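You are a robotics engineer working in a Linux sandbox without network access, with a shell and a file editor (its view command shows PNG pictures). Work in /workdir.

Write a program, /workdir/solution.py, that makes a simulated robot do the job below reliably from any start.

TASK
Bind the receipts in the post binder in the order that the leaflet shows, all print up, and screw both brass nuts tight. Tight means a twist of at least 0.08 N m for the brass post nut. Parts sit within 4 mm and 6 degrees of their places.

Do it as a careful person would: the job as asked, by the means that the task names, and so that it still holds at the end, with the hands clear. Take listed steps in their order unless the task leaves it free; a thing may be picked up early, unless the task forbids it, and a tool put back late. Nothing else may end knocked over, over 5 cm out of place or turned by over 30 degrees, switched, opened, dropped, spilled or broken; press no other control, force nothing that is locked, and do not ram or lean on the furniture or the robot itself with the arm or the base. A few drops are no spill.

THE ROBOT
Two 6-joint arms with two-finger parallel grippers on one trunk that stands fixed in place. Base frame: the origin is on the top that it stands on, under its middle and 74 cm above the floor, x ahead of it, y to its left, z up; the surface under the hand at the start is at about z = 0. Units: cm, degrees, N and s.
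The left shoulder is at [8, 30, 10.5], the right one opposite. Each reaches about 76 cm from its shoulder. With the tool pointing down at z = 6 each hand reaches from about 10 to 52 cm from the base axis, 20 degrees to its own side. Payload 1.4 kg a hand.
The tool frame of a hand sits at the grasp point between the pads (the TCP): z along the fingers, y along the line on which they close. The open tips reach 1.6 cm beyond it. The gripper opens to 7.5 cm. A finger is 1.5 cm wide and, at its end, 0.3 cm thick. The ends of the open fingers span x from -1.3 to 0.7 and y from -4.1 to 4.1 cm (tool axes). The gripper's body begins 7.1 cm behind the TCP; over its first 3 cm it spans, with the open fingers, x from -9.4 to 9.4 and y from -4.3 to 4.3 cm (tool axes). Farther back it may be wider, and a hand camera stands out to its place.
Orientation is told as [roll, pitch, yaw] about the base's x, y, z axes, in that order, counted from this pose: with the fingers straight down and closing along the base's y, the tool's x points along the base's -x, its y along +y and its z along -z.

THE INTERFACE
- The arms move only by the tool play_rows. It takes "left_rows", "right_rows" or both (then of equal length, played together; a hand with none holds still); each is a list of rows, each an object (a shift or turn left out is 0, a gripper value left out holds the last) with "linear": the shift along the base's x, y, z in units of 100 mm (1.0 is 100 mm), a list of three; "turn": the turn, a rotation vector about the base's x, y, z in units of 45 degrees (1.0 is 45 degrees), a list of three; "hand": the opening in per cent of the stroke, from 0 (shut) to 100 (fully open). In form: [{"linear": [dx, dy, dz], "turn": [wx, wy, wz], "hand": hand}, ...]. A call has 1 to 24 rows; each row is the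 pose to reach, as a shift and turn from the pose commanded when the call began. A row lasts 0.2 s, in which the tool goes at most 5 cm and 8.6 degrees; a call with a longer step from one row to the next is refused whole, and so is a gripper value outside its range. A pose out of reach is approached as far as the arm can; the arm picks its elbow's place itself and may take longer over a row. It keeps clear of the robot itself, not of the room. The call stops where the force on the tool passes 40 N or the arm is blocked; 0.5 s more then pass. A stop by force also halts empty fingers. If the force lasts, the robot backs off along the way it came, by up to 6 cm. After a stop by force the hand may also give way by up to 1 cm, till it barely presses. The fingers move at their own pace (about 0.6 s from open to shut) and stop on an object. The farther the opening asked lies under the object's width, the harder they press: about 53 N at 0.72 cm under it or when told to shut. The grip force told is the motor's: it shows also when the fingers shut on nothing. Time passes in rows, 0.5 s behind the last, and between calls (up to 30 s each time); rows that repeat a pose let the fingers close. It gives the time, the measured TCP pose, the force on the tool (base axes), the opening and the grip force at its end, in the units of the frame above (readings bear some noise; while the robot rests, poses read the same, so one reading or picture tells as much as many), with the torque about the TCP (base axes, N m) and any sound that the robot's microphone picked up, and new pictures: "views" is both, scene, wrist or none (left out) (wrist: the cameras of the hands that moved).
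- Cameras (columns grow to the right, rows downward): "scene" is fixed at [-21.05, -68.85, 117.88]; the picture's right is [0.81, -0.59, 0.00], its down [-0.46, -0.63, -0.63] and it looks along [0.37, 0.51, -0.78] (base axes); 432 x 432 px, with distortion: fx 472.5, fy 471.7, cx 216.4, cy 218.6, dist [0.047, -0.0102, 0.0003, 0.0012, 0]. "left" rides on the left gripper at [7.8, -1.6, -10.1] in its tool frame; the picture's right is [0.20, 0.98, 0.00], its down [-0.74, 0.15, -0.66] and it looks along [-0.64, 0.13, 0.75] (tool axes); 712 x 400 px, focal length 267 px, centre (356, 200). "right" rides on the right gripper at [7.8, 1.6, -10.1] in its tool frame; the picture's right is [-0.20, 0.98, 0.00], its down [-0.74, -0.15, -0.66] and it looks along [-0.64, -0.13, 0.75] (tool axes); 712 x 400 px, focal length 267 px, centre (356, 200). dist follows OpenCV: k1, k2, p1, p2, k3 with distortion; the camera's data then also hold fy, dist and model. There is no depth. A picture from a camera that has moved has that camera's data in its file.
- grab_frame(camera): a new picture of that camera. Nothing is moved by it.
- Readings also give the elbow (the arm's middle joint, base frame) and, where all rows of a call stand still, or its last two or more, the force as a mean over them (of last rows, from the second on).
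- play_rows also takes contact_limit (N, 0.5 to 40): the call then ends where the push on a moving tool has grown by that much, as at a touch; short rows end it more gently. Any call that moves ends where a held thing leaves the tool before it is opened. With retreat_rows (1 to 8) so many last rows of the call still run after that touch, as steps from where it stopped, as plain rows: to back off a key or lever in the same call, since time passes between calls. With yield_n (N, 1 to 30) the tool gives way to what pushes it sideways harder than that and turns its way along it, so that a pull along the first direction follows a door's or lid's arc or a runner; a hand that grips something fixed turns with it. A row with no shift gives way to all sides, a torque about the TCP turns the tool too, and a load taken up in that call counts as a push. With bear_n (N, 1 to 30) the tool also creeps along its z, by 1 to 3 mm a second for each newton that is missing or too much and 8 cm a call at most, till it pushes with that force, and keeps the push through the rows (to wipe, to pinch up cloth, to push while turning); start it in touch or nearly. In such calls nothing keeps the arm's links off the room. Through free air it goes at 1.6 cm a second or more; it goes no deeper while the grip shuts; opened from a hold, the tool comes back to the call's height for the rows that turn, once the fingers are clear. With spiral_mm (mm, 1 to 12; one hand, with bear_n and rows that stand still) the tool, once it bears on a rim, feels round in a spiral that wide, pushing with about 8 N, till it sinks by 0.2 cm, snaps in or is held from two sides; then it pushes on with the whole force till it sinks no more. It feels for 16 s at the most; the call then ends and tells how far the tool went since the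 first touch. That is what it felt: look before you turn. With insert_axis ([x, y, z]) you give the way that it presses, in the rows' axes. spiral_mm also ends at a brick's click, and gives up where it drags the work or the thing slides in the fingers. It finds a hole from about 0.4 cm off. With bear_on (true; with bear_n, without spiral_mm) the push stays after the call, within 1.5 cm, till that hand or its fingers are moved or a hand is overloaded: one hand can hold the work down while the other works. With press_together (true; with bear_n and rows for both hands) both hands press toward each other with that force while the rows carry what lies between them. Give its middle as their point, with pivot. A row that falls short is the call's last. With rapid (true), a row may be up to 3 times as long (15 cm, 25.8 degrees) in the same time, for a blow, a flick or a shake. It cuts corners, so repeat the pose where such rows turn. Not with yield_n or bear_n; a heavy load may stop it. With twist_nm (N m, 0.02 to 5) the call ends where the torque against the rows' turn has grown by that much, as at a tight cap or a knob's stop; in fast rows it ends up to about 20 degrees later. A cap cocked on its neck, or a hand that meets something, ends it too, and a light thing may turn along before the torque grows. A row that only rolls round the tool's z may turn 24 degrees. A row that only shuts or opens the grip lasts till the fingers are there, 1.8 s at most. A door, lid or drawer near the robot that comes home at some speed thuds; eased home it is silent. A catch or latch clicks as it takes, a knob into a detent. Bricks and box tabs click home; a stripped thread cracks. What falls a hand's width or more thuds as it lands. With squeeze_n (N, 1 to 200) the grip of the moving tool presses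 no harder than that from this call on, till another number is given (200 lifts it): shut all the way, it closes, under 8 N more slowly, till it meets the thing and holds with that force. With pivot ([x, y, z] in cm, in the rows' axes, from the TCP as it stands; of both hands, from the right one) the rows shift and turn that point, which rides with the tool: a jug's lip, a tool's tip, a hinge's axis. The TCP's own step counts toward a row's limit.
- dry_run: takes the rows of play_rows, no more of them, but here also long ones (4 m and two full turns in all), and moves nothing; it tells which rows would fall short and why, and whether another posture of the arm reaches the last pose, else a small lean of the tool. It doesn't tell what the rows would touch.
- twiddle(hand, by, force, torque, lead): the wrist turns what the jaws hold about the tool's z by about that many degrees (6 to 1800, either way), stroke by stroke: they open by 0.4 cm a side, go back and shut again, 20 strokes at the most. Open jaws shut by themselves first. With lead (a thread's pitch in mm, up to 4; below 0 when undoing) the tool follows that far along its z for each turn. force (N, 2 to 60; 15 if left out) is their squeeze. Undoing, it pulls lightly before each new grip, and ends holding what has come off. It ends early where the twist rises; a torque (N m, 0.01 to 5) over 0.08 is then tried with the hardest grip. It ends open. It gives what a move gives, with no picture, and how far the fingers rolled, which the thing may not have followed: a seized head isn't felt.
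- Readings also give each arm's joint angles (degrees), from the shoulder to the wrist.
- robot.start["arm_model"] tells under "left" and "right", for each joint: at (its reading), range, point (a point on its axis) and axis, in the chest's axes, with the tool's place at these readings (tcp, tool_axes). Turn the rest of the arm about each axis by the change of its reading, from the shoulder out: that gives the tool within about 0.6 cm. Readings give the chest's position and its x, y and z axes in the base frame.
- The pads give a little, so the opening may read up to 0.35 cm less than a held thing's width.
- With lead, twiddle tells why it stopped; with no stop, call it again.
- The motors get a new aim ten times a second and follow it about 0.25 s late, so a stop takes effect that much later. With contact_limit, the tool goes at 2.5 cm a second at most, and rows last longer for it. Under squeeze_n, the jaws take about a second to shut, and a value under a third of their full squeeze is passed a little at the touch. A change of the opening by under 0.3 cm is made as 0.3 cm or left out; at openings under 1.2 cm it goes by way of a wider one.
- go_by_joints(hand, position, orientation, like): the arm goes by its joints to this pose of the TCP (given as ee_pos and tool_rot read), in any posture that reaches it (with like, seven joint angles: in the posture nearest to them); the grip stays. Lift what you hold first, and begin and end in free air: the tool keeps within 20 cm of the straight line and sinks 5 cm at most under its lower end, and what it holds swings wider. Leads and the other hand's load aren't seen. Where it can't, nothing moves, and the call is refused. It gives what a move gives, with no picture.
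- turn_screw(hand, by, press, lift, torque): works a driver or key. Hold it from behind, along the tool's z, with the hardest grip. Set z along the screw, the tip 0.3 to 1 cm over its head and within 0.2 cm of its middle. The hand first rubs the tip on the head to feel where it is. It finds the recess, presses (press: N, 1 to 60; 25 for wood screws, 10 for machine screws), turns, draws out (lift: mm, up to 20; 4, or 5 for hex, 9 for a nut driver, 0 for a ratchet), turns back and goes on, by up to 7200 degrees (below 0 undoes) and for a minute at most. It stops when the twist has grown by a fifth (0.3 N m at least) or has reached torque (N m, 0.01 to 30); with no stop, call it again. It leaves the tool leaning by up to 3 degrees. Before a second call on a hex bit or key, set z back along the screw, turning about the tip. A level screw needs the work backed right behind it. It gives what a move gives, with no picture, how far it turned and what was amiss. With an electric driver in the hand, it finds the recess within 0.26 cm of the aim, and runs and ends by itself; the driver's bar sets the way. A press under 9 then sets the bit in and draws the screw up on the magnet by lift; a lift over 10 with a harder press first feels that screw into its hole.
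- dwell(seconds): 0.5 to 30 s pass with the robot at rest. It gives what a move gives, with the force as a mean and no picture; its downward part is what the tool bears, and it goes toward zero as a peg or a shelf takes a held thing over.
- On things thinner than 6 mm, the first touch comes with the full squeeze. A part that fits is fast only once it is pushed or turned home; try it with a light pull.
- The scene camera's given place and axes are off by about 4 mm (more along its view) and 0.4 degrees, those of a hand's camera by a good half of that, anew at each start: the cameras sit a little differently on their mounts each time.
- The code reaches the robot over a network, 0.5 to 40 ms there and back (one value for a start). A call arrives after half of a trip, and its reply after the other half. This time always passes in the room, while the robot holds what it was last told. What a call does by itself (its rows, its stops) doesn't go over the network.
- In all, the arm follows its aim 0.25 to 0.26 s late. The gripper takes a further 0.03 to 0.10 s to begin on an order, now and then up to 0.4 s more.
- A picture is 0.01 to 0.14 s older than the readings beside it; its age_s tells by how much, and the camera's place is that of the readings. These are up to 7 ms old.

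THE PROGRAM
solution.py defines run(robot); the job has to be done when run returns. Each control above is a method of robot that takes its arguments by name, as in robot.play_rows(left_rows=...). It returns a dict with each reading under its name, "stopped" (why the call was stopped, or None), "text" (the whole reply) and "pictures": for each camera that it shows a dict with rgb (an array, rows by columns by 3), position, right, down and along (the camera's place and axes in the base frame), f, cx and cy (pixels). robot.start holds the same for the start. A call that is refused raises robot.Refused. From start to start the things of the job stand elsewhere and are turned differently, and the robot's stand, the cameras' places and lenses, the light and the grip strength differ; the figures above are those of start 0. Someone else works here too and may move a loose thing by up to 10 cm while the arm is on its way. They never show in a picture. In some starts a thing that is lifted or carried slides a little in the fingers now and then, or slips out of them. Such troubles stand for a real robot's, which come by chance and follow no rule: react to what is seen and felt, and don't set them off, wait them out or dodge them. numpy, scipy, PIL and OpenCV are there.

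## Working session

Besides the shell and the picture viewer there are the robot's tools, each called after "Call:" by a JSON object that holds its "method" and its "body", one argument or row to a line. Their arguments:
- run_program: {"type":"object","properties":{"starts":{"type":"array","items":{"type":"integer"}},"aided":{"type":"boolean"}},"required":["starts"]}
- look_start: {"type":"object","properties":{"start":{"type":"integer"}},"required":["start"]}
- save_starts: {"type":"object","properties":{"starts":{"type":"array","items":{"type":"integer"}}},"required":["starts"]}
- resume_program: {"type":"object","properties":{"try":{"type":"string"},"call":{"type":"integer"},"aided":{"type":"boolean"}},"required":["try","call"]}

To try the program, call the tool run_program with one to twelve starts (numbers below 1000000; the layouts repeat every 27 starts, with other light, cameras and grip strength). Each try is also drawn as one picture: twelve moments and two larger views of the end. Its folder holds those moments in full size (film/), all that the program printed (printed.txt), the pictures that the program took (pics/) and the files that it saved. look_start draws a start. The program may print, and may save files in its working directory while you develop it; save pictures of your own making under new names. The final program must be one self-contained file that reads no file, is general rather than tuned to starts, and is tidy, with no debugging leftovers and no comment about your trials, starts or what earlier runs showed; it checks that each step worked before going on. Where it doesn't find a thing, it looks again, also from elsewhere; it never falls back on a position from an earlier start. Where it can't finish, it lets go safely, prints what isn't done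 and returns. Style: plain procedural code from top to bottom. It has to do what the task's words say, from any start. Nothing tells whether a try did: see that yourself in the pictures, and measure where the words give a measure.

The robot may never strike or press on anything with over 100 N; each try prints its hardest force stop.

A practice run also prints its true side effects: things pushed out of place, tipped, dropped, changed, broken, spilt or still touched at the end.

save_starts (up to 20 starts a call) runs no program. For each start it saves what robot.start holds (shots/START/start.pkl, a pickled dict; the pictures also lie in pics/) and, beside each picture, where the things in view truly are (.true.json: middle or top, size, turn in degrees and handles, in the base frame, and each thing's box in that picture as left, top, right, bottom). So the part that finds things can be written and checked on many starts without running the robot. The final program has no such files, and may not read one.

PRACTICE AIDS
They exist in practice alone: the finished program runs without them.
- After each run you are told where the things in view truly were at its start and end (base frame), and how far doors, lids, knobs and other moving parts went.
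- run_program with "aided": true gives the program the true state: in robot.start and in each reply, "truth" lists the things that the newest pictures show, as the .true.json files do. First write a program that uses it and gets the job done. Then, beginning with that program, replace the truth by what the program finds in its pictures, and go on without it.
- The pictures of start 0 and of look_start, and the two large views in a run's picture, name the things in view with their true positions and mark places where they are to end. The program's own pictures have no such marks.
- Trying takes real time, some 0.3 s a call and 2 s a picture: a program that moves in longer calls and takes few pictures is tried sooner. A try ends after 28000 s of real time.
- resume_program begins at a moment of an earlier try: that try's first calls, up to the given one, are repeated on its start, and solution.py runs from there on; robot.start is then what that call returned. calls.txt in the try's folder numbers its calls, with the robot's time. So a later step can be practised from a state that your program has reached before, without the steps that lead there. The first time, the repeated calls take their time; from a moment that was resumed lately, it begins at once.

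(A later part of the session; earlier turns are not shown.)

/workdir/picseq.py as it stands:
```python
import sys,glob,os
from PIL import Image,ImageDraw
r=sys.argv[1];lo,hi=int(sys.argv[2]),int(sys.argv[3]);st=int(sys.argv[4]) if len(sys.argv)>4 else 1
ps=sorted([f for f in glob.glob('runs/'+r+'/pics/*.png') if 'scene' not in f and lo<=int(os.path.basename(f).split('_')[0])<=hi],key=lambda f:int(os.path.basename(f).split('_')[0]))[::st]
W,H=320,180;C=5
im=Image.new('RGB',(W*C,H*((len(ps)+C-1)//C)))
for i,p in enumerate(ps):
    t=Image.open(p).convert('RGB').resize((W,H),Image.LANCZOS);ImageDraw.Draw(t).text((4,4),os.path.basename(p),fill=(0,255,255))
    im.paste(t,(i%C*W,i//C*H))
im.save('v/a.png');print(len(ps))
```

View /workdir/v/b.png

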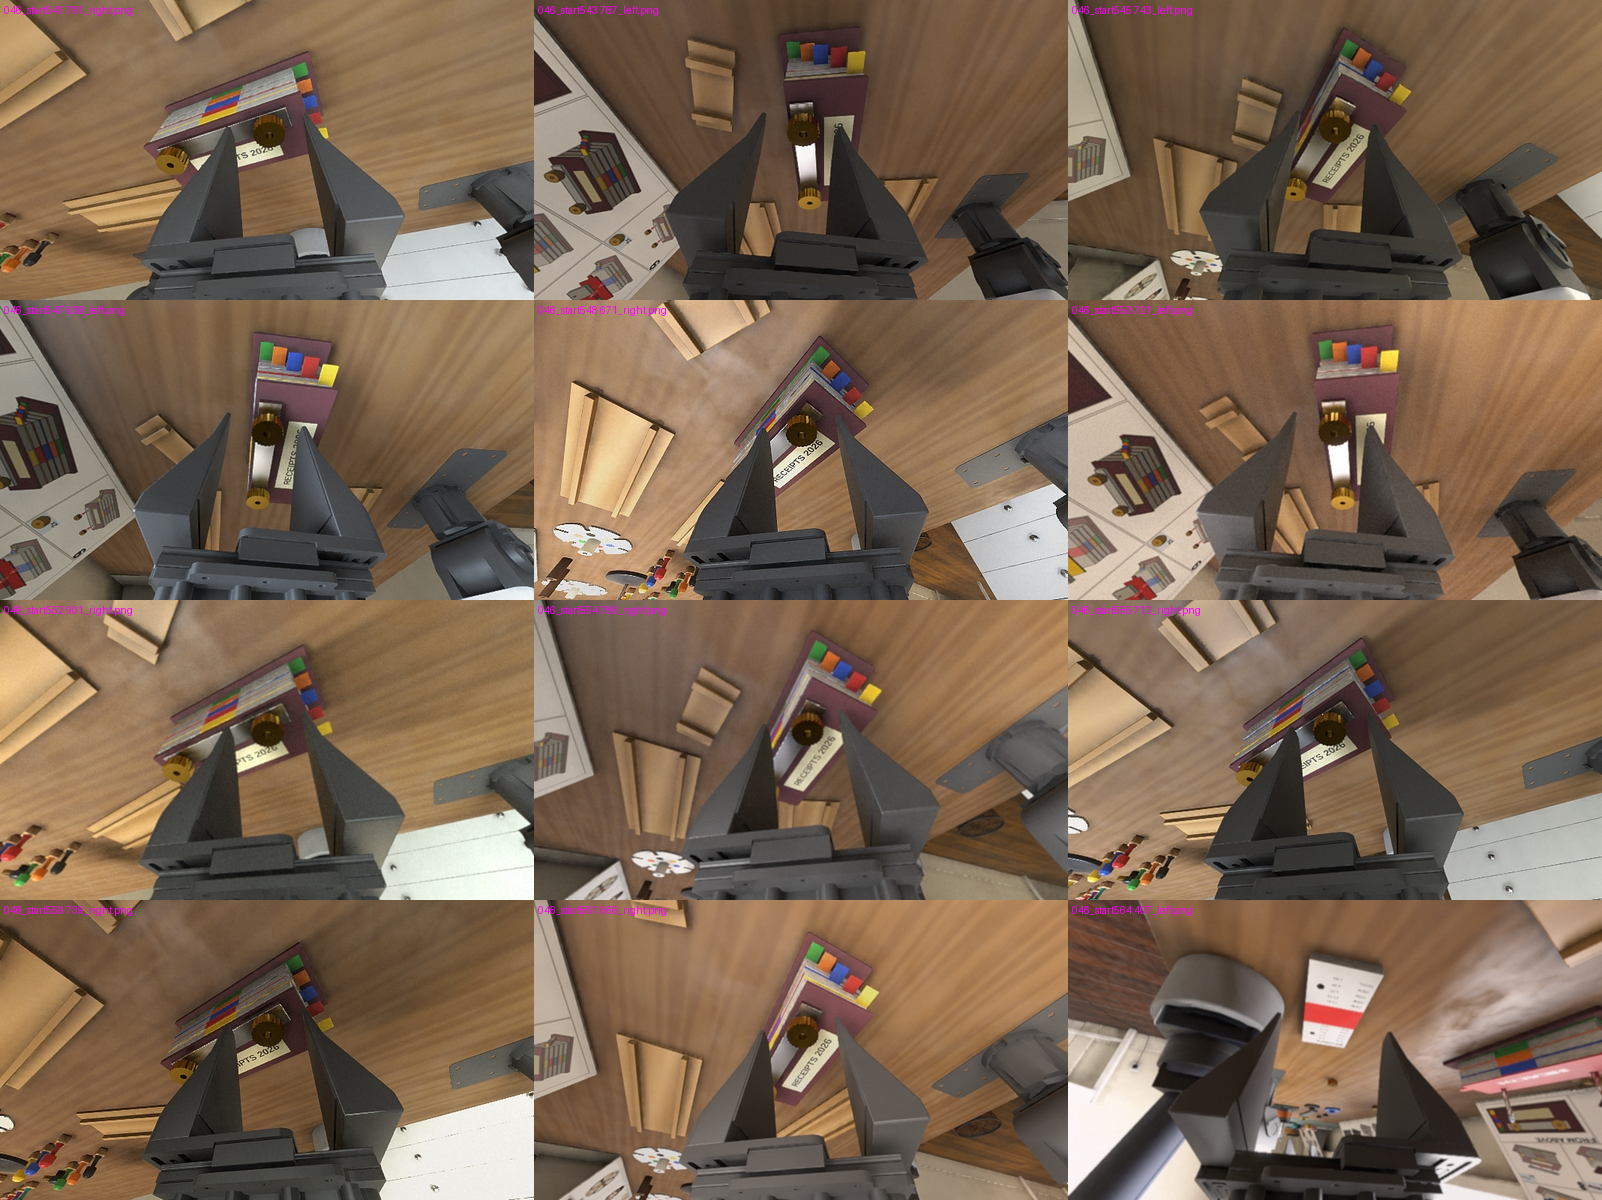

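```bash
cd /workdir && python3 picseq.py 046_start564 283 400 && sed -n 255,345p runs/046_start564/calls.txt | awk '{printf "%s:%s:%s ", $1,$2,substr($4,1,4)}'; sed -n 1,190p src/e_task.py
```

```text
24
255:513.8:play 256:514.7:play 257:515.5:play 258:516.4:play 259:524.5:play 260:528.1:play 261:528.1:grab 262:532.5:play 263:535.1:play 264:535.1:grab 265:536.0:play 266:536.9:play 267:537.6:play 268:538.6:play 269:542.3:play 270:542.3:grab 271:545.2:play 272:547.8:play 273:547.8:grab 274:548.7:play 275:549.4:play 276:551.1:play 277:551.9:play 278:552.8:play 279:559.9:play 280:559.9:grab 281:563.5:play 282:566.1:play 283:566.1:grab 284:567.0:play 285:568.5:play 286:569.2:play 287:570.1:play 288:574.7:play 289:574.7:grab 290:577.6:play 291:580.2:play 292:580.2:grab 293:581.2:play 294:581.9:play 295:583.6:play 296:584.4:play 297:585.3:play 298:591.9:play 299:591.9:grab 300:595.5:play 301:598.0:play 302:598.0:grab 303:599.0:play 304:600.5:play 305:601.2:play 306:602.1:play 307:607.0:play 308:607.0:grab 309:610.1:play 310:612.6:play 311:612.6:grab 312:613.5:play 313:614.3:play 314:616.1:play 315:616.8:play 316:617.8:play 317:625.8:play 318:625.8:grab 319:630.1:play 320:632.6:play 321:632.6:grab 322:633.5:play 323:634.2:play 324:636.0:play 325:636.7:play 326:637.6:play 327:642.4:play 328:642.4:grab 329:645.1:play 330:647.6:play 331:647.6:grab 332:648.6:play 333:649.4:play 334:651.1:play 335:651.8:play 336:652.8:play 337:659.5:play 338:659.5:grab 339:663.2:play 340:665.7:play 341:665.7:grab 342:666.6:play 343:668.1:play 344:668.9:play 345:669.8:play 

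# ---------------------------------------------------------------- picking up and laying down

def over(hand, tool, height):
    """The pose so far above this one, leaning if it has to."""
    pose = leaned(hand, shift(z=height) @ tool)
    if pose is None:
        raise Trouble("a pose is out of reach")
    return pose


def ahead_of(hand, pose):
    """The pose a little higher from which the approach to this one begins."""
    return forward(hand, reaching(hand, pose) - RUN_UP * [0, 1, 0.5, 0, 0, 0] + arms[hand]["offset"])


def locate(hand, name):
    """Looks at a thing from well above, and notes its pose."""
    seen = find_again(look_at(hand, things[name][:3, 3]), name, 14)
    if seen is None:
        for doubtful in [other for other in things if other != "board" and apart(things[other], things[name]) < 5]:
            lose(doubtful, things[doubtful])
        raise Trouble("it is not where it was")
    things[name] = seen


def close_in(hand, name, grip):
    """Goes over a thing and looks until its pose is known from near by.  Gives the tool's pose on it."""
    for _ in range(5):
        cost, pose = easiest(hand, name, things[name], grip, least=1)
        if cost == np.inf:
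            raise Trouble("another grip is needed")
        above = over(hand, pose @ grip, 4.5)
        travel(hand, ahead_of(hand, above), opening_for(name))
        approach(hand, reaching(hand, above), learn=0.7)
        seen = find_again(look(hand), name, 8)
        note("close", name, seen, things[name])
        if seen is None:
            locate(hand, name)
            travel(hand, ahead_of(hand, above), opening_for(name))
        things[name] = seen = min(alike(name, things[name] if seen is None else seen), key=lambda one: abs(wrap(yaw_of(one) - yaw_of(pose))))
        if np.linalg.norm((seen - pose)[:3, 3]) < 1.3 and strain(hand, name, seen[None], grip, least=1)[0] < np.inf:
            return seen @ grip
    raise Trouble("its place is not clear")


def has_hold(hand, name):
    """Whether the fingers press, and are as far apart as they are on this thing."""
    width = shape_of(name)["size"][1]
    return width - 0.5 < arms[hand]["width"] < width * 1.15 + 0.1 and arms[hand]["squeeze"] > 5


def pick(hand, name, grip):
    """Takes a thing with this grip and lifts it a little."""
    arm = arms[hand]
    room["trying"] = (name, hand, grip)
    tool = close_in(hand, name, grip)
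    pose = tool @ inverse(grip)
    held_off = max(shape_of(name)["depth"] - pose[2, 3], 0)  # by the table, at a thin thing that lies on it
    bias = arm["bias"]
    for _ in range(3):
        approach(hand, reaching(hand, tool), learn=0 if held_off else 0.4)
        too_high = (tool_pose(hand) - tool)[2, 3] - held_off
        if -0.19 - held_off < too_high < 0.1:
            break
    if too_high > (0.7 if name in NUTS else 0.4):
        note("gripped", name, tool, hand)
        arm["bias"] = bias
        raise Trouble("the fingers do not get down beside it")
    set_fingers(hand, 0)
    note("gripped", name, tool, hand)
    if not has_hold(hand, name):
        raise Trouble("the fingers missed it")
    squared = pose @ shift(x=grip[0, 3]) @ turn(z=wrap(2 * yaw_of(grip)) / 2) @ shift(x=-grip[0, 3])  # by the fingers, if taken askew
    arm["holds"], arm["grasped"], arm["took at"] = name, inverse(tool_pose(hand)) @ squared, tool_pose(hand)
    room["moved"].add(name)
    lose(name, pose)
    slide(hand, over(hand, tool, 4.5))
    see_held(hand, look(hand))


def check_hold(hand):
    if not has_hold(hand, arms[hand]["holds"]):
        raise Trouble("it slipped out of the fingers")


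def see_held(hand, view):
    """Measures how the held thing sits in the fingers, where it may have slid.  False if the picture does not tell."""
    arm = arms[hand]
    check_hold(hand)
    name, expected, fits = arm["holds"], tool_pose(hand) @ arm["grasped"], []
    spread = [0.3, 0.3, 0.3, 2, 2, 0.1] if name in NUTS else [1, 0.3, 0.35, 2, 4, 3]
    for slid in (0, -0.3, 0.3) if name in NUTS else (0, -0.9, 0.9, -1.8, 1.8):
        fits.append(fit(view, shape_of(name), expected @ shift(x=slid), spread))
        if fits[-1]["agree"] > 0.9:
            break
    fits.append(fit(view, shape_of(name), expected, spread, ()))
    found = max(fits, key=lambda one: one["agree"] - 0.3 * (name in NUTS) * np.linalg.norm((one["pose"] - expected)[:3, 3]))
    if name == "strip":
        holes = find_rounds(view, found["pose"], shape_of(name)["holes"], [(0, 0.33)], 2.0)
        found = fit(view, shape_of(name), expected, spread, (4,), holes) if len(holes) == 2 else found
    note("held", name, found, expected)
    if found["agree"] >= 0.6:
        arm["grasped"] = inverse(tool_pose(hand)) @ found["pose"]
    return found["agree"] >= 0.6


def fingertip_depth(hand):
    """How far the fingertips reach below the bottom of what they hold, if they do."""
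    arm = arms[hand]
    tips = carry(inverse(arm["grasped"]), [(-0.95, 0, FINGER_END), (0.55, 0, FINGER_END)])
    return max(-tips[:, 2].min() - shape_of(arm["holds"])["size"][2], 0)


def lay_down(hand, tool):
    """Takes the tool to a pose at which what it holds lies on the table or on a rest, and lets go."""
    arm = arms[hand]
    name, above = arm["holds"], over(hand, tool, 4.5)
    travel(hand, above)
    check_hold(hand)
    approach(hand, reaching(hand, tool), learn=0)
    set_fingers(hand, opening_for(name))
    pose = tool @ arm["grasped"]
    arm["holds"], things[name] = None, levelled(pose, min(lying_heights(kind_of(name)), key=lambda top: abs(top + 0.3 - pose[2, 3])))
    slide(hand, above)


def relay(name, hand, grip, spot):
    """Moves a thing to a spot from which it is easier to take, if a look at that spot shows it to be bare."""
    view, points = look_at(hand, spot[:3, 3]), carry(spot, footprint(name))
    take_stock(view)
    for other in [other for other in things if other != "board" and gap_to(points, things[other], other) < 4]:
        seen = find_again(view, other, 3)
        things[other] = things[other] if seen is None else seen
    clutter = clutter_at(view, name, spot)
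    note("relay", name, hand, grip, spot, len(clutter))
    if len(clutter) > 8:
        room["clutter"] += list(clutter[::8])
        return
    pick(hand, name, grip)
    room["clutter"].append(spot[:3, 3])
    lay_down(hand, shift(z=fingertip_depth(hand)) @ spot @ inverse(arms[hand]["grasped"]))
    room["clutter"].clear()


def is_wedged(name):
    """Whether a thing lies so close between an arm's foot and the binder that a high stack would bar the way to it."""
    if name not in things or "board" not in things:
        return False
    to_shoulder = min(bearing_of(hand, things[name][:3, 3])[1] for hand in SIDE)
    return to_shoulder < 14.2 and gap_to(carry(things[name], footprint(name)), things["board"], "board") < 6


def move_out(name):
    """Moves a thing to where it will be easy to take when its turn comes."""
    grips = grips_for_binder(name)
    cost, *plan = plan_relay(name, grips) if grips else (np.inf,)
    if cost < np.inf:
        relay(name, *plan)


def draw_in(name):
    """Draws a thing that lies too far off for any grip nearer, with the shut fingers behind it."""
    hand = nearest_hand(things[name][:3, 3])
    locate(hand, name)
    pose, (length, width, _) = things[name], shape_of(name)["size"]
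    away = np.sign(pose[:2, 1] @ (pose[:2, 3] - shoulder_of(hand)))
    way, hooks = shift(*pose[:3, 1] * away * -10), []
    for along, lean in itertools.product(np.linspace(-0.38, 0.38, 5) * length, range(0, 44, 2)):
        behind = carry(pose, [along, away * (width / 2 + 2.4), 0])
        hook = facing(hand, *bearing_of(hand, behind), 0.75 * np.sin(np.radians(lean)), lean) @ shift(-FINGER_MIDDLE, 0, -FINGER_END)
        body = carry(hook, gripper(0))
        if leeway(joints_for(hand, shift(z=2) @ hook)) > 1 and is_clear(body, floor=-3) and carry(hook, WRIST_MOTOR)[0] < SILL:
            hooks.append((lean + 2 * abs(along) + 10 * max(4 - leaflet_gap(body), 0), hook))
    if not hooks:
        raise Trouble("it is out of reach")
    hook = min(hooks, key=lambda choice: choice[0])[1]
    note("draw in", name, hook, way)
    travel(hand, over(hand, hook, 4), opening=0)
    lose(name, way @ pose)
    slide(hand, shift(z=-0.2) @ hook, step=0.8)
    slide(hand, way @ shift(z=-0.2) @ hook, step=0.7)
    slide(hand, shift(*pose[:3, 1] * away * 2) @ way @ shift(z=4) @ hook)


# ---------------------------------------------------------------- the binder

HOVER = 0.6  # the gap between a thing and the studs before it is dipped onto them
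STUD_MIDDLES = POSTS + [0, 0, POST_TOP - BOARD_TOP - 0.4]
```

View /workdir/v/a.png

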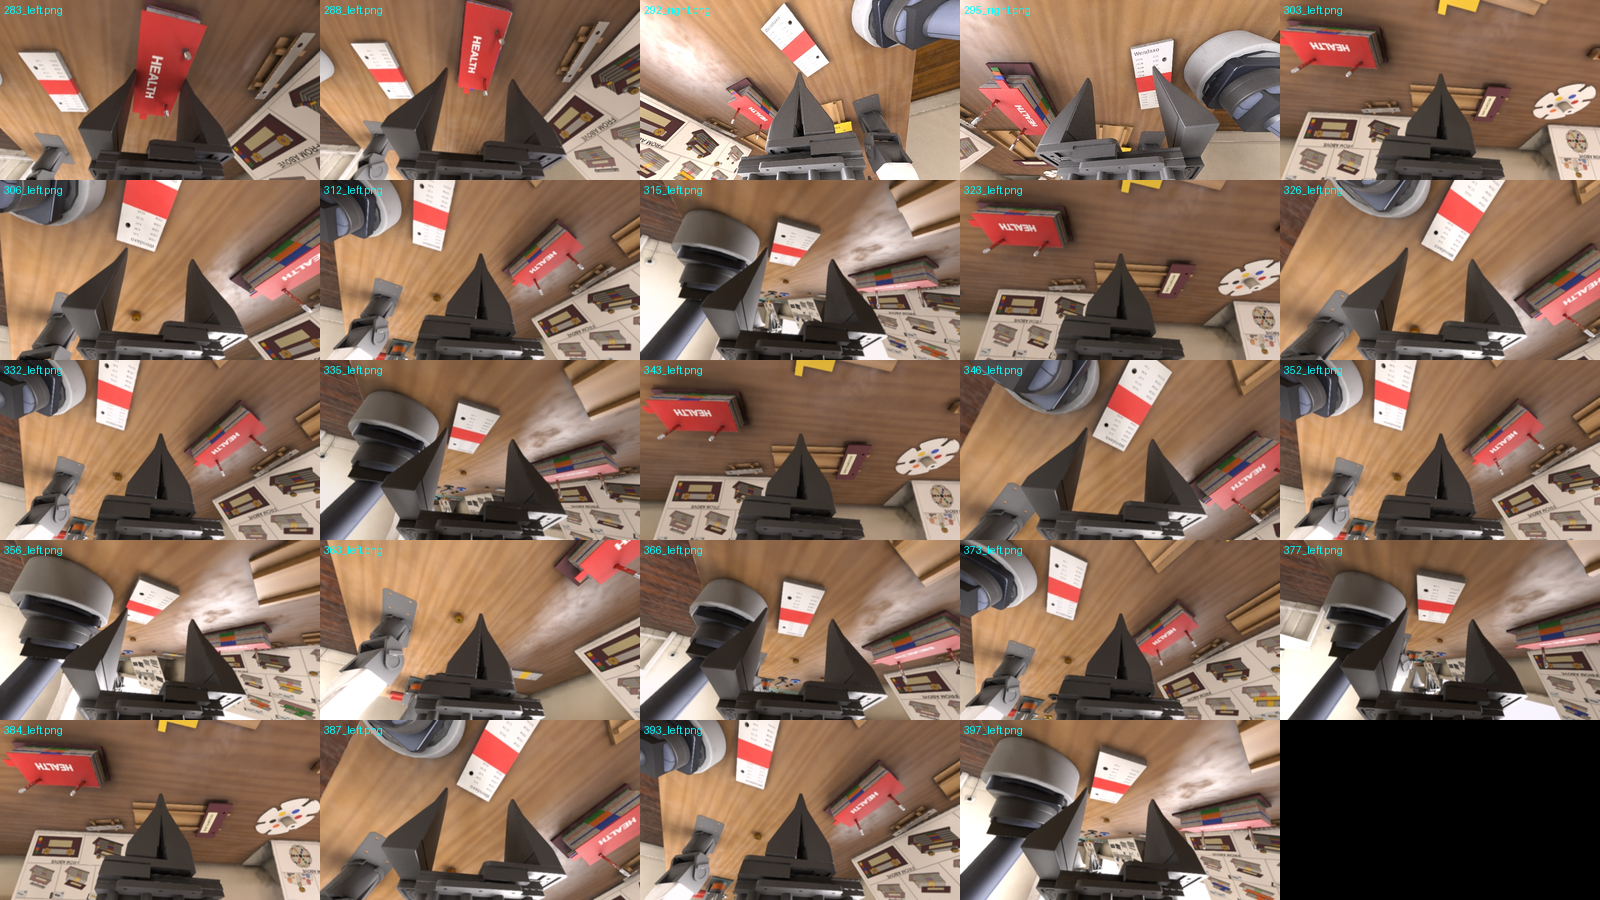

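```bash
cd /workdir && cat src/d_plan.py
```

```text
# ---------------------------------------------------------------- ways through the room

BOARD_TOP = SHAPES["board"]["size"][2]
CRUISE = 13.5
# A finger flares towards its root.  Points on its outline: x, its thickness there, and z.
FINGER = [(0.6, 0.2, FINGER_END), (-1, 0.2, FINGER_END), (0.6, 1.3, -2.5), (-3.2, 1.3, -2), (-5.3, 1.7, -4), (-7.4, 2.1, -5.4), (-9.4, 2.3, -6.2)]
PALM = np.array([(x, y, -7.1) for x in (-9.4, -6, -3, 0, 3) for y in (-4.3, -2.1, 0, 2.1, 4.3)]
                + [(x, y, z) for x, z in ((9.4, -8.7), (10.8, -10.4), (6.2, -11.5), (-9.4, -10.5)) for y in (-3.8, 0, 3.8)])
WRIST_MOTOR = np.array([-12.9, 0, -14.1])
PILLARS = [(6, 30, 7.4, 17), (6, -30, 7.4, 17), (0, 0, 6.0, 200)]  # the robot's own shoulders and trunk: x, y, radius, height


def gripper(opening=7.5):
    """Points on the gripper and between its fingers, in the tool's frame."""
    return np.vstack([PALM, [(x, part * (opening / 2 + thickness), z) for x, thickness, z in FINGER for part in (-1, -0.5, 0, 0.5, 1)]])


def shoulder_of(hand):
    return np.array([6.0, 30 * SIDE[hand]])


def other_than(hand):
    return "left" if hand == "right" else "right"


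def bearing_of(hand, point):
    """The direction of a point from a shoulder, and its distance."""
    x, y = point[:2] - shoulder_of(hand)
    return np.degrees(np.arctan2(y, x)), np.hypot(x, y)


def nearest_hand(point):
    return min(SIDE, key=lambda hand: abs(bearing_of(hand, point)[1] - 24))


def stack_height():
    """The height of what is on the posts, above the board."""
    return sum(shape_of(name)["size"][2] for name in bound if name not in NUTS)


def footprint(name):
    length, width, height = shape_of(name)["size"]
    ends = (-length / 2, length / 2 + 1.4 * ("card" in name))
    return np.array([(x, y, -height) for x in np.linspace(*ends, 7) for y in (-width / 2, 0, width / 2)])


def gap_to(points, pose, name):
    """How far, seen from above, a set of points, or each of many, is from a thing."""
    shape = shape_of(name)
    local = carry(inverse(pose), points)[..., :2] - [shape["middle"], 0]
    return (np.abs(local) - np.array(shape["size"][:2]) / 2).max(axis=-1).min(axis=-1)


def leaflet_gap(points):
    """How far to the side of the leaflets those of a set of points are that reach behind their faces."""
    x, y, z = np.moveaxis(points, -1, 0)
    aside = y - room["middle"] if "middle" in room else 0 * y
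    gaps = np.min([np.abs(aside) - LEAFLET_HALF, aside - RIGHT_END + 6, LEFT_END + 8 - aside], axis=0)
    return np.where(x > LEAFLET_FOOT - 0.5 + z / 2, gaps, np.inf).min(axis=-1)


def binder_gap(points):
    """How far to the side of the binder's stack and posts those of a set of points are that do not pass above them."""
    along, across, up = np.moveaxis(carry(inverse(things["board"]), points), -1, 0)
    to_stack = np.where(up < stack_height() + 1, np.maximum(np.abs(along - 0.7) - 7.3, np.abs(across) - 2.8), np.inf)
    to_posts = np.where(up < POST_TOP + 0.3, np.hypot(np.abs(along) - 4, across - 1.7) - 1.7, np.inf)
    return np.minimum(to_stack, to_posts).min(axis=-1)


def is_clear(points, floor=-1.0, margin=0.3):
    """Whether a set of points, or each of many, keeps off the table, the robot itself, the leaflets and the binder."""
    x, y, z = np.moveaxis(points, -1, 0)
    hit = z < floor
    for middle_x, middle_y, radius, height in PILLARS:
        hit |= (np.hypot(x - middle_x, y - middle_y) < radius) & (z < height)
    return ~hit.any(axis=-1) & (leaflet_gap(points) > margin - 1) & ("board" not in things or binder_gap(points) > margin)


def body_gap(hand, tools):
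    """For a tool pose, or for each of many, how much room the gripper and its camera have beside the arm's foot and the trunk."""
    way = carry_each(tools, [(-4.4, 0, -5.2), (10.2, 0, -9.1)]) - [5.8, 30 * SIDE[hand], 0]
    to_foot = (np.linalg.norm(np.maximum(np.abs(way) - [0, 2.1, 8.6], 0), axis=-1) - [13.9, 6.9]).min(axis=-1)
    return np.minimum(to_foot, np.linalg.norm(tools[..., :2, :] @ [-2.9, 0, -7.1, 1], axis=-1) - 10.3)


def leaned(hand, pose):
    """The pose, with the fingers tilted away from the shoulder as far as it takes to reach it; or None."""
    outward = bearing_of(hand, pose[:3, 3])[0]
    for lean in range(0, 42, 2):
        tilted = turn(z=outward) @ turn(y=-lean) @ turn(z=-outward) @ pose
        tilted[:3, 3] = pose[:3, 3]
        if leeway(joints_for(hand, tilted)) > 1.5:
            return tilted
    return None


def raised(hand, q, height, furthest):
    """Joint readings for the tool at this height above where it is at q, drawn in as far as need be."""
    pose = forward(hand, q + arms[hand]["offset"])
    outward = pose[:2, 3] - shoulder_of(hand)
    radius = np.linalg.norm(outward)
    for inward in np.arange(max(radius - furthest, 0), 45, 2.0):
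        higher = leaned(hand, shift(*-outward / radius * inward, max(height - pose[2, 3], 0)) @ pose)
        if higher is not None and np.linalg.norm(turn_of(higher @ inverse(pose))) < 5 + inward:
            return joints_for(hand, higher)
    return q


def travel(hand, pose, opening=None):
    """Takes the tool to a pose in free air, by the lowest way that keeps it and what it holds clear of things."""
    arm = arms[hand]
    first, last = arm["q"], reaching(hand, pose)
    points = gripper() if arm["holds"] is None else np.vstack([gripper(), carry(arm["grasped"], footprint(arm["holds"]))])
    up, down = (raised(hand, q, CRUISE, 99) for q in (first, last))
    out, back = (raised(hand, q, CRUISE + 1, 30) for q in (first, last))
    ways = []
    for stops in ([], [down], [up], [up, down], [up, out, back, down]):
        corners = [first, *stops, last]
        path = [q for a, b in zip(corners, corners[1:]) if np.abs(a - b).max() > 0.01 for q in joint_line(hand, a, b)]
        ways.append((sum(not is_clear(carry(forward(hand, q + arm["offset"]), points), floor=2.8, margin=2.5) for q in path[1:-2]), path))
    if not follow(hand, min(ways, key=lambda way: way[0])[1], opening):
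        raise Trouble("a move was stopped")


def facing(hand, bearing, radius, height, lean=0):
    """The pose with the tool at this bearing and distance from the shoulder."""
    return shift(*shoulder_of(hand), height) @ turn(z=bearing) @ shift(x=radius) @ turn(y=-lean) @ DOWN


def make_way_for(hand):
    """Moves the other arm aside."""
    other = other_than(hand)
    beside = SIDE[other] * room.get("middle", 0) + 25
    aside = leaned(other, facing(other, SIDE[other] * np.clip(np.degrees(np.arctan2(beside, 19)), 0, 70), 19, 13))
    if np.linalg.norm((tool_pose(other) - aside)[:3, 3]) > 5:
        travel(other, aside)


def look_at(hand, point, height=1.0):
    """Takes a picture from where a point at this height shows best: just short of the shut fingers, or else beside them."""
    bearing, choices = bearing_of(hand, point)[0], []
    for swing, radius in [(0, radius) for radius in range(16, 56, 2)] + [(-30, 16), (30, 16)]:
        pose = leaned(hand, facing(hand, bearing + swing, radius, 12.5 + height / 5, -10 * (radius < 18)))
        if pose is not None and ((swing, radius) == (0, 16) or is_clear(carry(shift(x=2) @ pose, gripper(0)), margin=2.5)):
            _, down, along = carry(inverse(pose @ arms[hand]["mount"]), [*point[:2], height])
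            miss = abs(np.degrees(np.arctan2(down, along)) + 19)
            choices.append((9 + miss / 5 if swing else miss, pose))
    make_way_for(hand)
    travel(hand, min(choices, key=lambda choice: choice[0])[1], opening=0)
    return look(hand)


def likely_place(name):
    """Where to look first: where a thing was lost, else on its side of the binder."""
    aside = 0 if name in ("board", "strip") else -24 if kind_of(name) in ("bundle", "nut") else 28
    return room["lost at"].get(name, np.array([36, room.get("middle", 0) + aside]))


def shows_place(view, place):
    """Whether a picture shows the table round a place from near by."""
    points = circle(np.array([*place, 1]), 5, 6)[0]
    return np.linalg.norm(view["pose"][:3, 3] - [*place, 1]) < 34 and sample(view["clear"], pixels(view, points)[None]).mean() > 0.8


def survey(wanted, most=30):
    """Looks over the table until it is known where these things are: first at promising places and at those not yet shown.

    After each search in vain, it looks from other places."""
    visited, views, stagger = [], [], np.array([(0, 0), (6, 6), (-6, -6)])[len(room["vain searches"]) % 3]
    for _ in range(most):
        sought = [name for name in missing() if name in wanted]
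        if not sought:
            return
        grid = [np.array([x, room.get("middle", 0) + y]) for x in (16, 30, 45, 58) for y in range(-44, 45, 11)]
        places = [(place, 0) for place in grid if in_work_area(place)]
        places += [(room["lost at"][name], 50) for name in sought if name in room["lost at"]]
        places += [(place, promise) for kind, point, place, promise in room["hints"] if kind in map(kind_of, sought)
                   and all(gap_to(point[None], pose, name) > 0.5 for name, pose in things.items())]
        choices = []
        for place, promise in places:
            if all(np.linalg.norm(place - other) > 4.5 for other in visited):
                far = min(np.linalg.norm(place - likely_place(name)) for name in sought)
                choices.append((0.6 * far + 15 * sum(shows_place(view, place) for view in views) - promise, place))
        if not choices:
            return
        visited.append(min(choices, key=lambda choice: choice[0])[1])
        room["hints"] = [hint for hint in room["hints"] if np.linalg.norm(hint[2] - visited[-1]) > 4.5]
        views.append(look_at(nearest_hand(visited[-1]), visited[-1] + stagger))
        take_stock(views[-1])


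def seek(name):
    survey([name])
    if name not in things:
        room["vain searches"].append(name)
        raise Trouble("the " + name + " is not to be found")


# ---------------------------------------------------------------- choosing a grip

LEANS = (0, 8, 16, 24, 32, 38, 42, -5, -10, -20)
RELAY = 16  # what laying a thing down on its way costs, in the units of strain


def opening_for(name):
    return min(shape_of(name)["size"][1] + 2.4, 7.5)


def grip_on(name, spin, lean, along=0.0):
    """The tool's pose in a thing's frame.  It leans about the line on which the fingers close."""
    depth = shape_of(name)["depth"] - (0 if name in NUTS else 0.75 * abs(np.sin(np.radians(lean))))
    return shift(along, 0, -depth) @ turn(z=spin) @ turn(y=-lean) @ DOWN @ shift(-FINGER_MIDDLE, 0, -FINGER_END)


def spins_for(name):
    """The ways round in which the hand can take a thing, as far as they differ."""
    return (0, 180) if len(shape_of(name)["spins"]) == 1 else (0,)


def alike(name, poses):
    """For a pose, or for each of many, the poses in which a thing looks the same."""
    return poses[..., None, :, :] @ np.array([turn(z=spin) for spin in shape_of(name)["spins"]])


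def strain(hand, name, poses, grip, lifts=(0, 3), at_binder=False, least=3.0):
    """How awkward a thing is to hold with this grip at each of these poses and so far above them; infinite if it can't be."""
    tools, opening = poses @ grip, opening_for(name)
    q, body = joints_for(hand, tools), carry_each(tools, gripper(opening))
    room_left = np.min([leeway(joints_for(hand, shift(z=lift) @ tools)) for lift in lifts], axis=0)
    to_robot, to_leaflet, to_table = body_gap(hand, tools), leaflet_gap(body), body[..., :len(PALM), 2].min(axis=-1)
    towards_trunk = np.maximum(q[..., 0] - 70, 0) * (np.linalg.norm(tools[..., :2, 3] - shoulder_of(hand), axis=-1) > 25)
    cost = 60 / np.clip(room_left, 1, 20) + np.abs(q[..., 5]) / 50 + towards_trunk
    cost += 12 * np.maximum(3.5 - to_robot, 0) + 6 * np.maximum(3.5 - to_leaflet, 0)
    possible = (room_left > least) & (to_robot > 0) & (to_leaflet > -0.7) & (towards_trunk < 9)
    if not at_binder:
        tips = carry_each(tools, [(x, side * (opening / 2 + 0.3), FINGER_END) for x in (-1, 0.6) for side in (-1, 1)])
        to_others, to_binder = np.min([gap_to(tips, things[other], other) for other in things if other != name], axis=0), binder_gap(body)
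        cost += 60 * np.clip(0.6 - to_others, 0, 1) + 8 * np.maximum(3.5 - to_table, 0) + 20 * np.maximum(1.5 - to_binder, 0)
        possible &= to_binder > -0.3
    if name in NUTS and not at_binder:
        eyes = (shift(z=4.5) @ tools @ arms[hand]["mount"])[..., :3, 3]
        cost -= 30 * np.minimum(binder_gap(np.linspace(poses[..., :3, 3], eyes, 16, axis=-2)), 0)  # the binder would hide it
    return np.where(possible, cost, np.inf)


def easiest(hand, name, pose, grip, **options):
    """The least strain of a grip among the poses that are like this one, and that pose."""
    poses = alike(name, pose)
    costs = strain(hand, name, poses, grip, **options)
    return costs.min(), poses[costs.argmin()]


def setbacks(name, hand, grip):
    """What it costs that a grip has failed before."""
    return 12 * sum(failed[:2] == (name, hand) and np.allclose(failed[2], grip) for failed in room["failed"])


def seat_of(name):
    """A thing's pose in the binder's frame when it has gone down the posts; a nut's when it starts on its stud."""
    if name in NUTS:
        return shift(*POSTS[NUTS.index(name)]) @ shift(z=POST_TOP - BOARD_TOP + 0.85)
    return shift(0, 1.7 * (name == "strip"), stack_height() + shape_of(name)["size"][2])


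def rise_to_tips(name):
    """How far above its seat a thing is when it touches the tips of the studs."""
    return POST_TOP - BOARD_TOP + shape_of(name)["size"][2] - seat_of(name)[2, 3]


def grips_for_binder(name):
    """The grips with which a hand can put a thing on the posts: cost, hand, grip and the thing's pose on the binder."""
    choices = []
    for hand in SIDE:
        binder = arms[hand].get("binder", things["board"])
        for spin in spins_for(name):
            for lean in LEANS:
                grip = grip_on(name, spin, lean)
                cost, pose = easiest(hand, name, binder @ seat_of(name), grip, lifts=(0.3, rise_to_tips(name) + 1.6), at_binder=True, least=4)
                cost += abs(lean) / 2 + lean ** 2 / 40 + 40 * (name in NUTS and lean > 16) + setbacks(name, hand, grip)
                if cost < np.inf:
                    choices.append((cost, hand, grip, inverse(binder) @ pose))
    return sorted(choices, key=lambda choice: choice[0])


def grips_for_moving(name):
    """The grips with which a hand can lift a thing from where it lies: cost, hand and grip.  At need, it is taken askew."""
    length, width, _ = shape_of(name)["size"]
    choices = []
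    for skews, alongs in ((0,), (0, -0.2, 0.2, -0.37, 0.37)), ((0, -9, 9, -18, 18), (0, -0.3, 0.3, -0.42, 0.42)):
        ways = list(itertools.product(LEANS, np.array([0] if name in NUTS else alongs) * length, skews if width > 5 else [0]))
        for hand, spin in itertools.product(SIDE, spins_for(name)):
            grips = [(abs(lean) / 3 + 2 * abs(along) + abs(skew) / 2, grip_on(name, spin + skew, lean, along)) for lean, along, skew in ways]
            grips = [(cost + easiest(hand, name, things[name], grip)[0] + setbacks(name, hand, grip), hand, grip) for cost, grip in grips]
            choices += [choice for choice in sorted(grips, key=lambda choice: choice[0])[:4] if choice[0] < np.inf]
        if any(cost < 40 for cost, _, _ in choices):
            break
    return choices


def free_spots(name, near):
    """Poses on the bare table where a thing could be laid down, and for each the cost of its narrowness and its distance from a point."""
    others = [(pose, other) for other, pose in things.items() if other != name] + [(pose, "cover") for pose in room["rests"].values()]
    others += [(shift(*point), NUTS[0]) for point in room["clutter"]]
    yaws = range(0, 360 // len(shape_of(name)["spins"]), 20)
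    spots = np.array([shift(x, room["middle"] + y, shape_of(name)["size"][2]) for x in range(12, 51, 2) for y in range(-48, 21, 2)])
    spots = (spots[:, None] @ np.array([turn(z=yaw) for yaw in yaws])).reshape(-1, 4, 4)
    points = carry_each(spots, footprint(name))
    gap = np.min([gap_to(points, *other) for other in others], axis=0)
    free = is_clear(points) & (gap > 1.4) & (points[..., 0].min(axis=-1) > 9) & (points[..., 0].max(axis=-1) < LEAFLET_FOOT - 2)
    return spots[free], 4 * np.maximum(4.5 - gap[free], 0) + 0.1 * np.linalg.norm(spots[free, :2, 3] - near, axis=1)


def clutter_at(view, name, spot):
    """The points on and round a spot for a thing at which the picture shows something else than the table or that thing."""
    length, width, height = shape_of(name)["size"]
    ahead = length / 2 + 1.4 * ("card" in name)
    points = carry(spot, [(x, y, 0.8 - height) for x in np.arange(-length / 2 - 0.6, ahead + 0.7, 0.4)
                          for y in np.arange(-width / 2 - 0.8, width / 2 + 0.9, 0.4)])
    at = pixels(view, points)[None]
    taken = np.max([sample(likeness(view, colour), at)[0] for colour in [*HUES, "brass"]], axis=0) > 0.75
    return points[taken & (sample(view["clear"], at)[0] > 0.99) & (gap_to(points[:, None], things[name], name) > 2.5)]


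def plan_relay(name, binder_grips):
    """The cost, hand, grip and spot with which to move a thing on its way to the binder.  The cost is infinite if there is none."""
    spots, narrowness = free_spots(name, things[name][:2, 3])

    def holding(hand, grip, least):
        return strain(hand, name, alike(name, spots), grip, least=least)

    onward = narrowness + np.min([cost + holding(hand, grip, 6).min(axis=1) for cost, hand, grip, _ in binder_grips[:5]], axis=0)
    plain = [holding(hand, grip_on(name, spin, lean), 6).min(axis=1) for hand in SIDE for spin in spins_for(name) for lean in (0, 16)]
    again = np.min([costs + (costs + onward).min(initial=np.inf) for costs in plain], axis=0)
    onward = np.minimum(onward, narrowness + again + RELAY)
    best = (np.inf, None, None, None)
    for cost, hand, grip in grips_for_moving(name) if len(spots) else []:
        costs = cost + holding(hand, grip, 4) + onward[:, None] + RELAY
        best = min(best, (costs.min(), hand, grip, alike(name, spots).reshape(-1, 4, 4)[costs.argmin()]), key=lambda plan: plan[0])
    return best


def plan_binding(name, binder_grips):
    """The cost, hand, grip and seat with which to put a thing straight on the posts."""
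    plans = [(cost + easiest(hand, name, things[name], grip)[0], hand, grip, seat) for cost, hand, grip, seat in binder_grips]
    return min(plans, key=lambda plan: plan[0])
```

```bash
cd /workdir && grep -l dry_run *.py | head; sed -n 240,262p runs/046_start564/calls.txt | awk '{printf "%s:%s:%s ", $1,$2,substr($4,1,4)}'; echo; for f in $(grep -l dry_run *.py | head -3); do echo "== $f"; head -40 $f | cut -c1-220; done; sed -n 484,515p src/e_task.py; grep -n "bundle" src/b_vision.py | head -5 | cut -c1-200
```

```text
dev.py
s5.py
x2.py
240:486.7:play 241:488.4:play 242:490.1:play 243:490.2:grab 244:491.8:play 245:492.9:play 246:494.4:play 247:494.5:grab 248:501.4:play 249:502.9:play 250:508.1:play 251:508.1:grab 252:510.3:play 253:512.8:play 254:512.8:grab 255:513.8:play 256:514.7:play 257:515.5:play 258:516.4:play 259:524.5:play 260:528.1:play 261:528.1:grab 262:532.5:play 
== dev.py


# ---- DEV
import pickle, time, traceback, json
FIRST = {}
np.set_printoptions(precision=2, suppress=True, linewidth=200)
TRUTH = {}
LOG = []
T0 = time.time()
LIMIT = 5400
class Enough(Exception): pass
class Spy:
    def __init__(s, r):
        s.r = r; s.Refused = r.Refused; s.start = r.start; s.n = 0; s.note(r.start); s.last = r.start
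    def note(s, reply):
        for t in reply.get('truth') or []:
            if 'nut' not in t['name']: TRUTH[t['name']] = t
        for t in reply.get('truth') or []:
            key = (t['name'], len([k for k in FIRST if k[0] == t['name'] and np.linalg.norm(np.subtract(FIRST[k]['centre'], t['centre'])) > 1]) if 'nut' in t['name'] else 0)
            if key not in FIRST and not room.get('moved'): FIRST[key] = t; json.dump(list(FIRST.values()), open('layout.json', 'w'))
        if reply.get('truth'):
            TRUTH['nuts'] = [t for t in reply['truth'] if 'nut' in t['name']]
    def __getattr__(s, name):
        def call(**k):
            if time.time() - T0 > LIMIT: raise Enough()
            reply = getattr(s.r, name)(**k); s.n += 1; s.note(reply)
            if name not in ('grab_frame', 'dry_run'): s.last = reply
            extra = [l for l in reply['text'].split('\n') if not l.startswith(('left_', 'right_', 'chest', 'time_s', 'stops so far')) and 'joints allow' not in l]
            if name not in ('grab_frame', 'dry_run') and (extra or reply['stopped']) and 'torque grew' not in reply['text']: say('   !!', name, reply['stopped'], extra)
            return reply
        return call
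OUT = open('notes.txt', 'w')
def say(*a):
    R = room.get('robot'); print('[%d %.0fs]' % (R.n, R.last['time_s']) if R else '', *a, file=OUT, flush=True)
_look = look
def look(hand):
    import sys
    v = _look(hand); a = arms[hand]
    LOG.append(dict(n=room['robot'].n, hand=hand, q=v['q'], offset=a['offset'].copy(), doubt=a['doubt'].copy(), width=a['width'], tag=sys._getframe(1).f_code.co_name, truth=dict(TRUTH),
                    things=dict(things), bound=list(bound), holds=a['holds'], grasped=a.get('grasped'), binder=a.get('binder'), mount=a['mount']))
== s5.py
def dry(hand, poses):
    a = arms[hand]['aim']
    rows = [{"linear": ((p - a)[:3, 3] / 10).tolist(), "turn": (turn_of(p @ inverse(a)) / 45).tolist()} for p in poses]
    return room['robot'].dry_run(**{hand + '_rows': rows})
def run(robot):
    start_arms(robot); hand = 'right'; out = []; rng = np.random.default_rng(0)
    travel(hand, facing(hand, 0, 26, 8))
    for k in range(700):
        bearing = rng.uniform(-75, 80); z = rng.choice([1.5, 1.5, 3, 6, 10, 13]); lean = rng.choice([-20, -10, 0, 0, 8, 16, 24, 32]); spin = rng.uniform(-115, 115); leanway = rng.random() < .7
        poses = []
        for r in np.arange(27, 7, -1.0):
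            p = shift(*shoulder_of(hand), z) @ turn(z=bearing) @ shift(x=r)
            p = p @ (turn(z=spin) @ turn(y=-lean) if leanway else turn(y=-lean) @ turn(z=spin)) @ DOWN
            if leeway(backward(hand, p)) > 1: poses.append(p)
        if len(poses) < 4: continue
        q0, q1 = arms[hand]['q'], backward(hand, poses[0])
        poses = [forward(hand, q0 + (q1 - q0) * t) for t in (.25, .5, .75)] + poses
        try: r = dry(hand, poses)
        except robot.Refused as e: print('refused', e); continue
        out.append((bearing, z, lean, spin, leanway, poses, r['text']))
    pickle.dump(out, open('dry.pkl', 'wb')); print(len(out))
== x2.py
def run(robot):
    prepare(Spy(robot)); R = room['robot']; stand_ready(); room['middle'] = 0
    try:
        shots = []
        travel('left', facing('left', -58, 30, 9, 44), 0)
        for yaw, op in [(35, 7.5), (-45, 7.5), (-45, 0), (80, 7.5), (130, 7.5)]:
            travel('right', lying(37, -7, 9, yaw) @ DOWN, op)
            approach('right', reach('right', lying(37, -7, 9, yaw) @ DOWN))
            v = look('left'); shots.append(dict(pose=v['pose'], focal=v['focal'], centre=v['centre'], rgb=np.uint8(v['rgb']), tool=tool_pose('right'), op=op))
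        pickle.dump(shots, open('shots.pkl', 'wb'))
        travel('right', facing('right', -30, 25, 14)); travel('left', facing('left', -50, 26, 14), 7.5)
        rng = np.random.default_rng(0); out = []; h = 'left'
        while len(out) < 700:
            x, y, z = rng.uniform(5, 17), rng.uniform(-10, 16), rng.choice([1.7, 1.7, 4, 7, 13])
            b = bearing_of(h, np.array([x, y]))[0]
            p = lying(x, y, z, b + rng.uniform(-110, 110) * (rng.random() < .7)) @ turn(y=-rng.choice([0, 0, 16, 32, 42, -10])) @ DOWN
            if leeway(backward(h, p)) < 2 or shoulder_gap(h, p) < 0.5: continue
            aim = arms[h]['aim']; rows = [{'linear': ((q - aim)[:3, 3] / 10).tolist(), 'turn': (turn_of(q @ inverse(aim)) / 45).tolist()} for q in (p,)]
            t = R.dry_run(left_rows=rows)['text']; out.append((p, t))
            if len(out) < 8: say(pp(p), t[:300])
        pickle.dump(out, open('trunk.pkl', 'wb'))
    except Exception: say(traceback.format_exc()); raise
    seek("board")
    grips = grips_for_binder(name)
    if not grips:
        raise Trouble("the binder is out of reach")
    if name not in things and name in room["moved"] and np.linalg.norm(likely_place(name) - things["board"][:2, 3]) < 7:
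        room["trying"] = (name, *grips[0][1:3])
        if is_seated(name, *grips[0][1:]):
            bound.append(name)
            return
    seek(name)
    cost, hand, grip, seat = plan_binding(name, grips)
    plan = plan_relay(name, grips) if cost > grips[0][0] + RELAY + 9 else (np.inf,)
    if plan[0] < cost:
        relay(name, *plan[1:])
    elif cost == np.inf:
        draw_in(name)
    else:
        note("plan", name, hand, grip, seat)
        room["trying"] = (name, hand, grip)
        if not measure_binder(hand, viewpoint_for(name, grip, seat), opening_for(name), bound):
            raise Trouble("the binder is not to be seen")
        pick(hand, name, grip)
        thread(hand, seat)
        lower(hand, seat)
        room["let go"] = name
        binder = see_binder(look(hand), arms[hand]["binder"], bound + [name])
        if binder is not None:
            keep_station(hand, binder)
            bound.append(name)


# ---------------------------------------------------------------- the nuts
5:ORDER = ["green", "orange", "blue", "red", "yellow"]  # from the bottom up, each card under its bundle
17:    "bundle": dict(size=(13.0, 5.6, 0.9), colour="paper", holes=POSTS, depth=0.7),
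418:    """The colour of a bundle's band, or None if it is hidden.
429:    _, width, height = SHAPES["bundle"]["size"]
```

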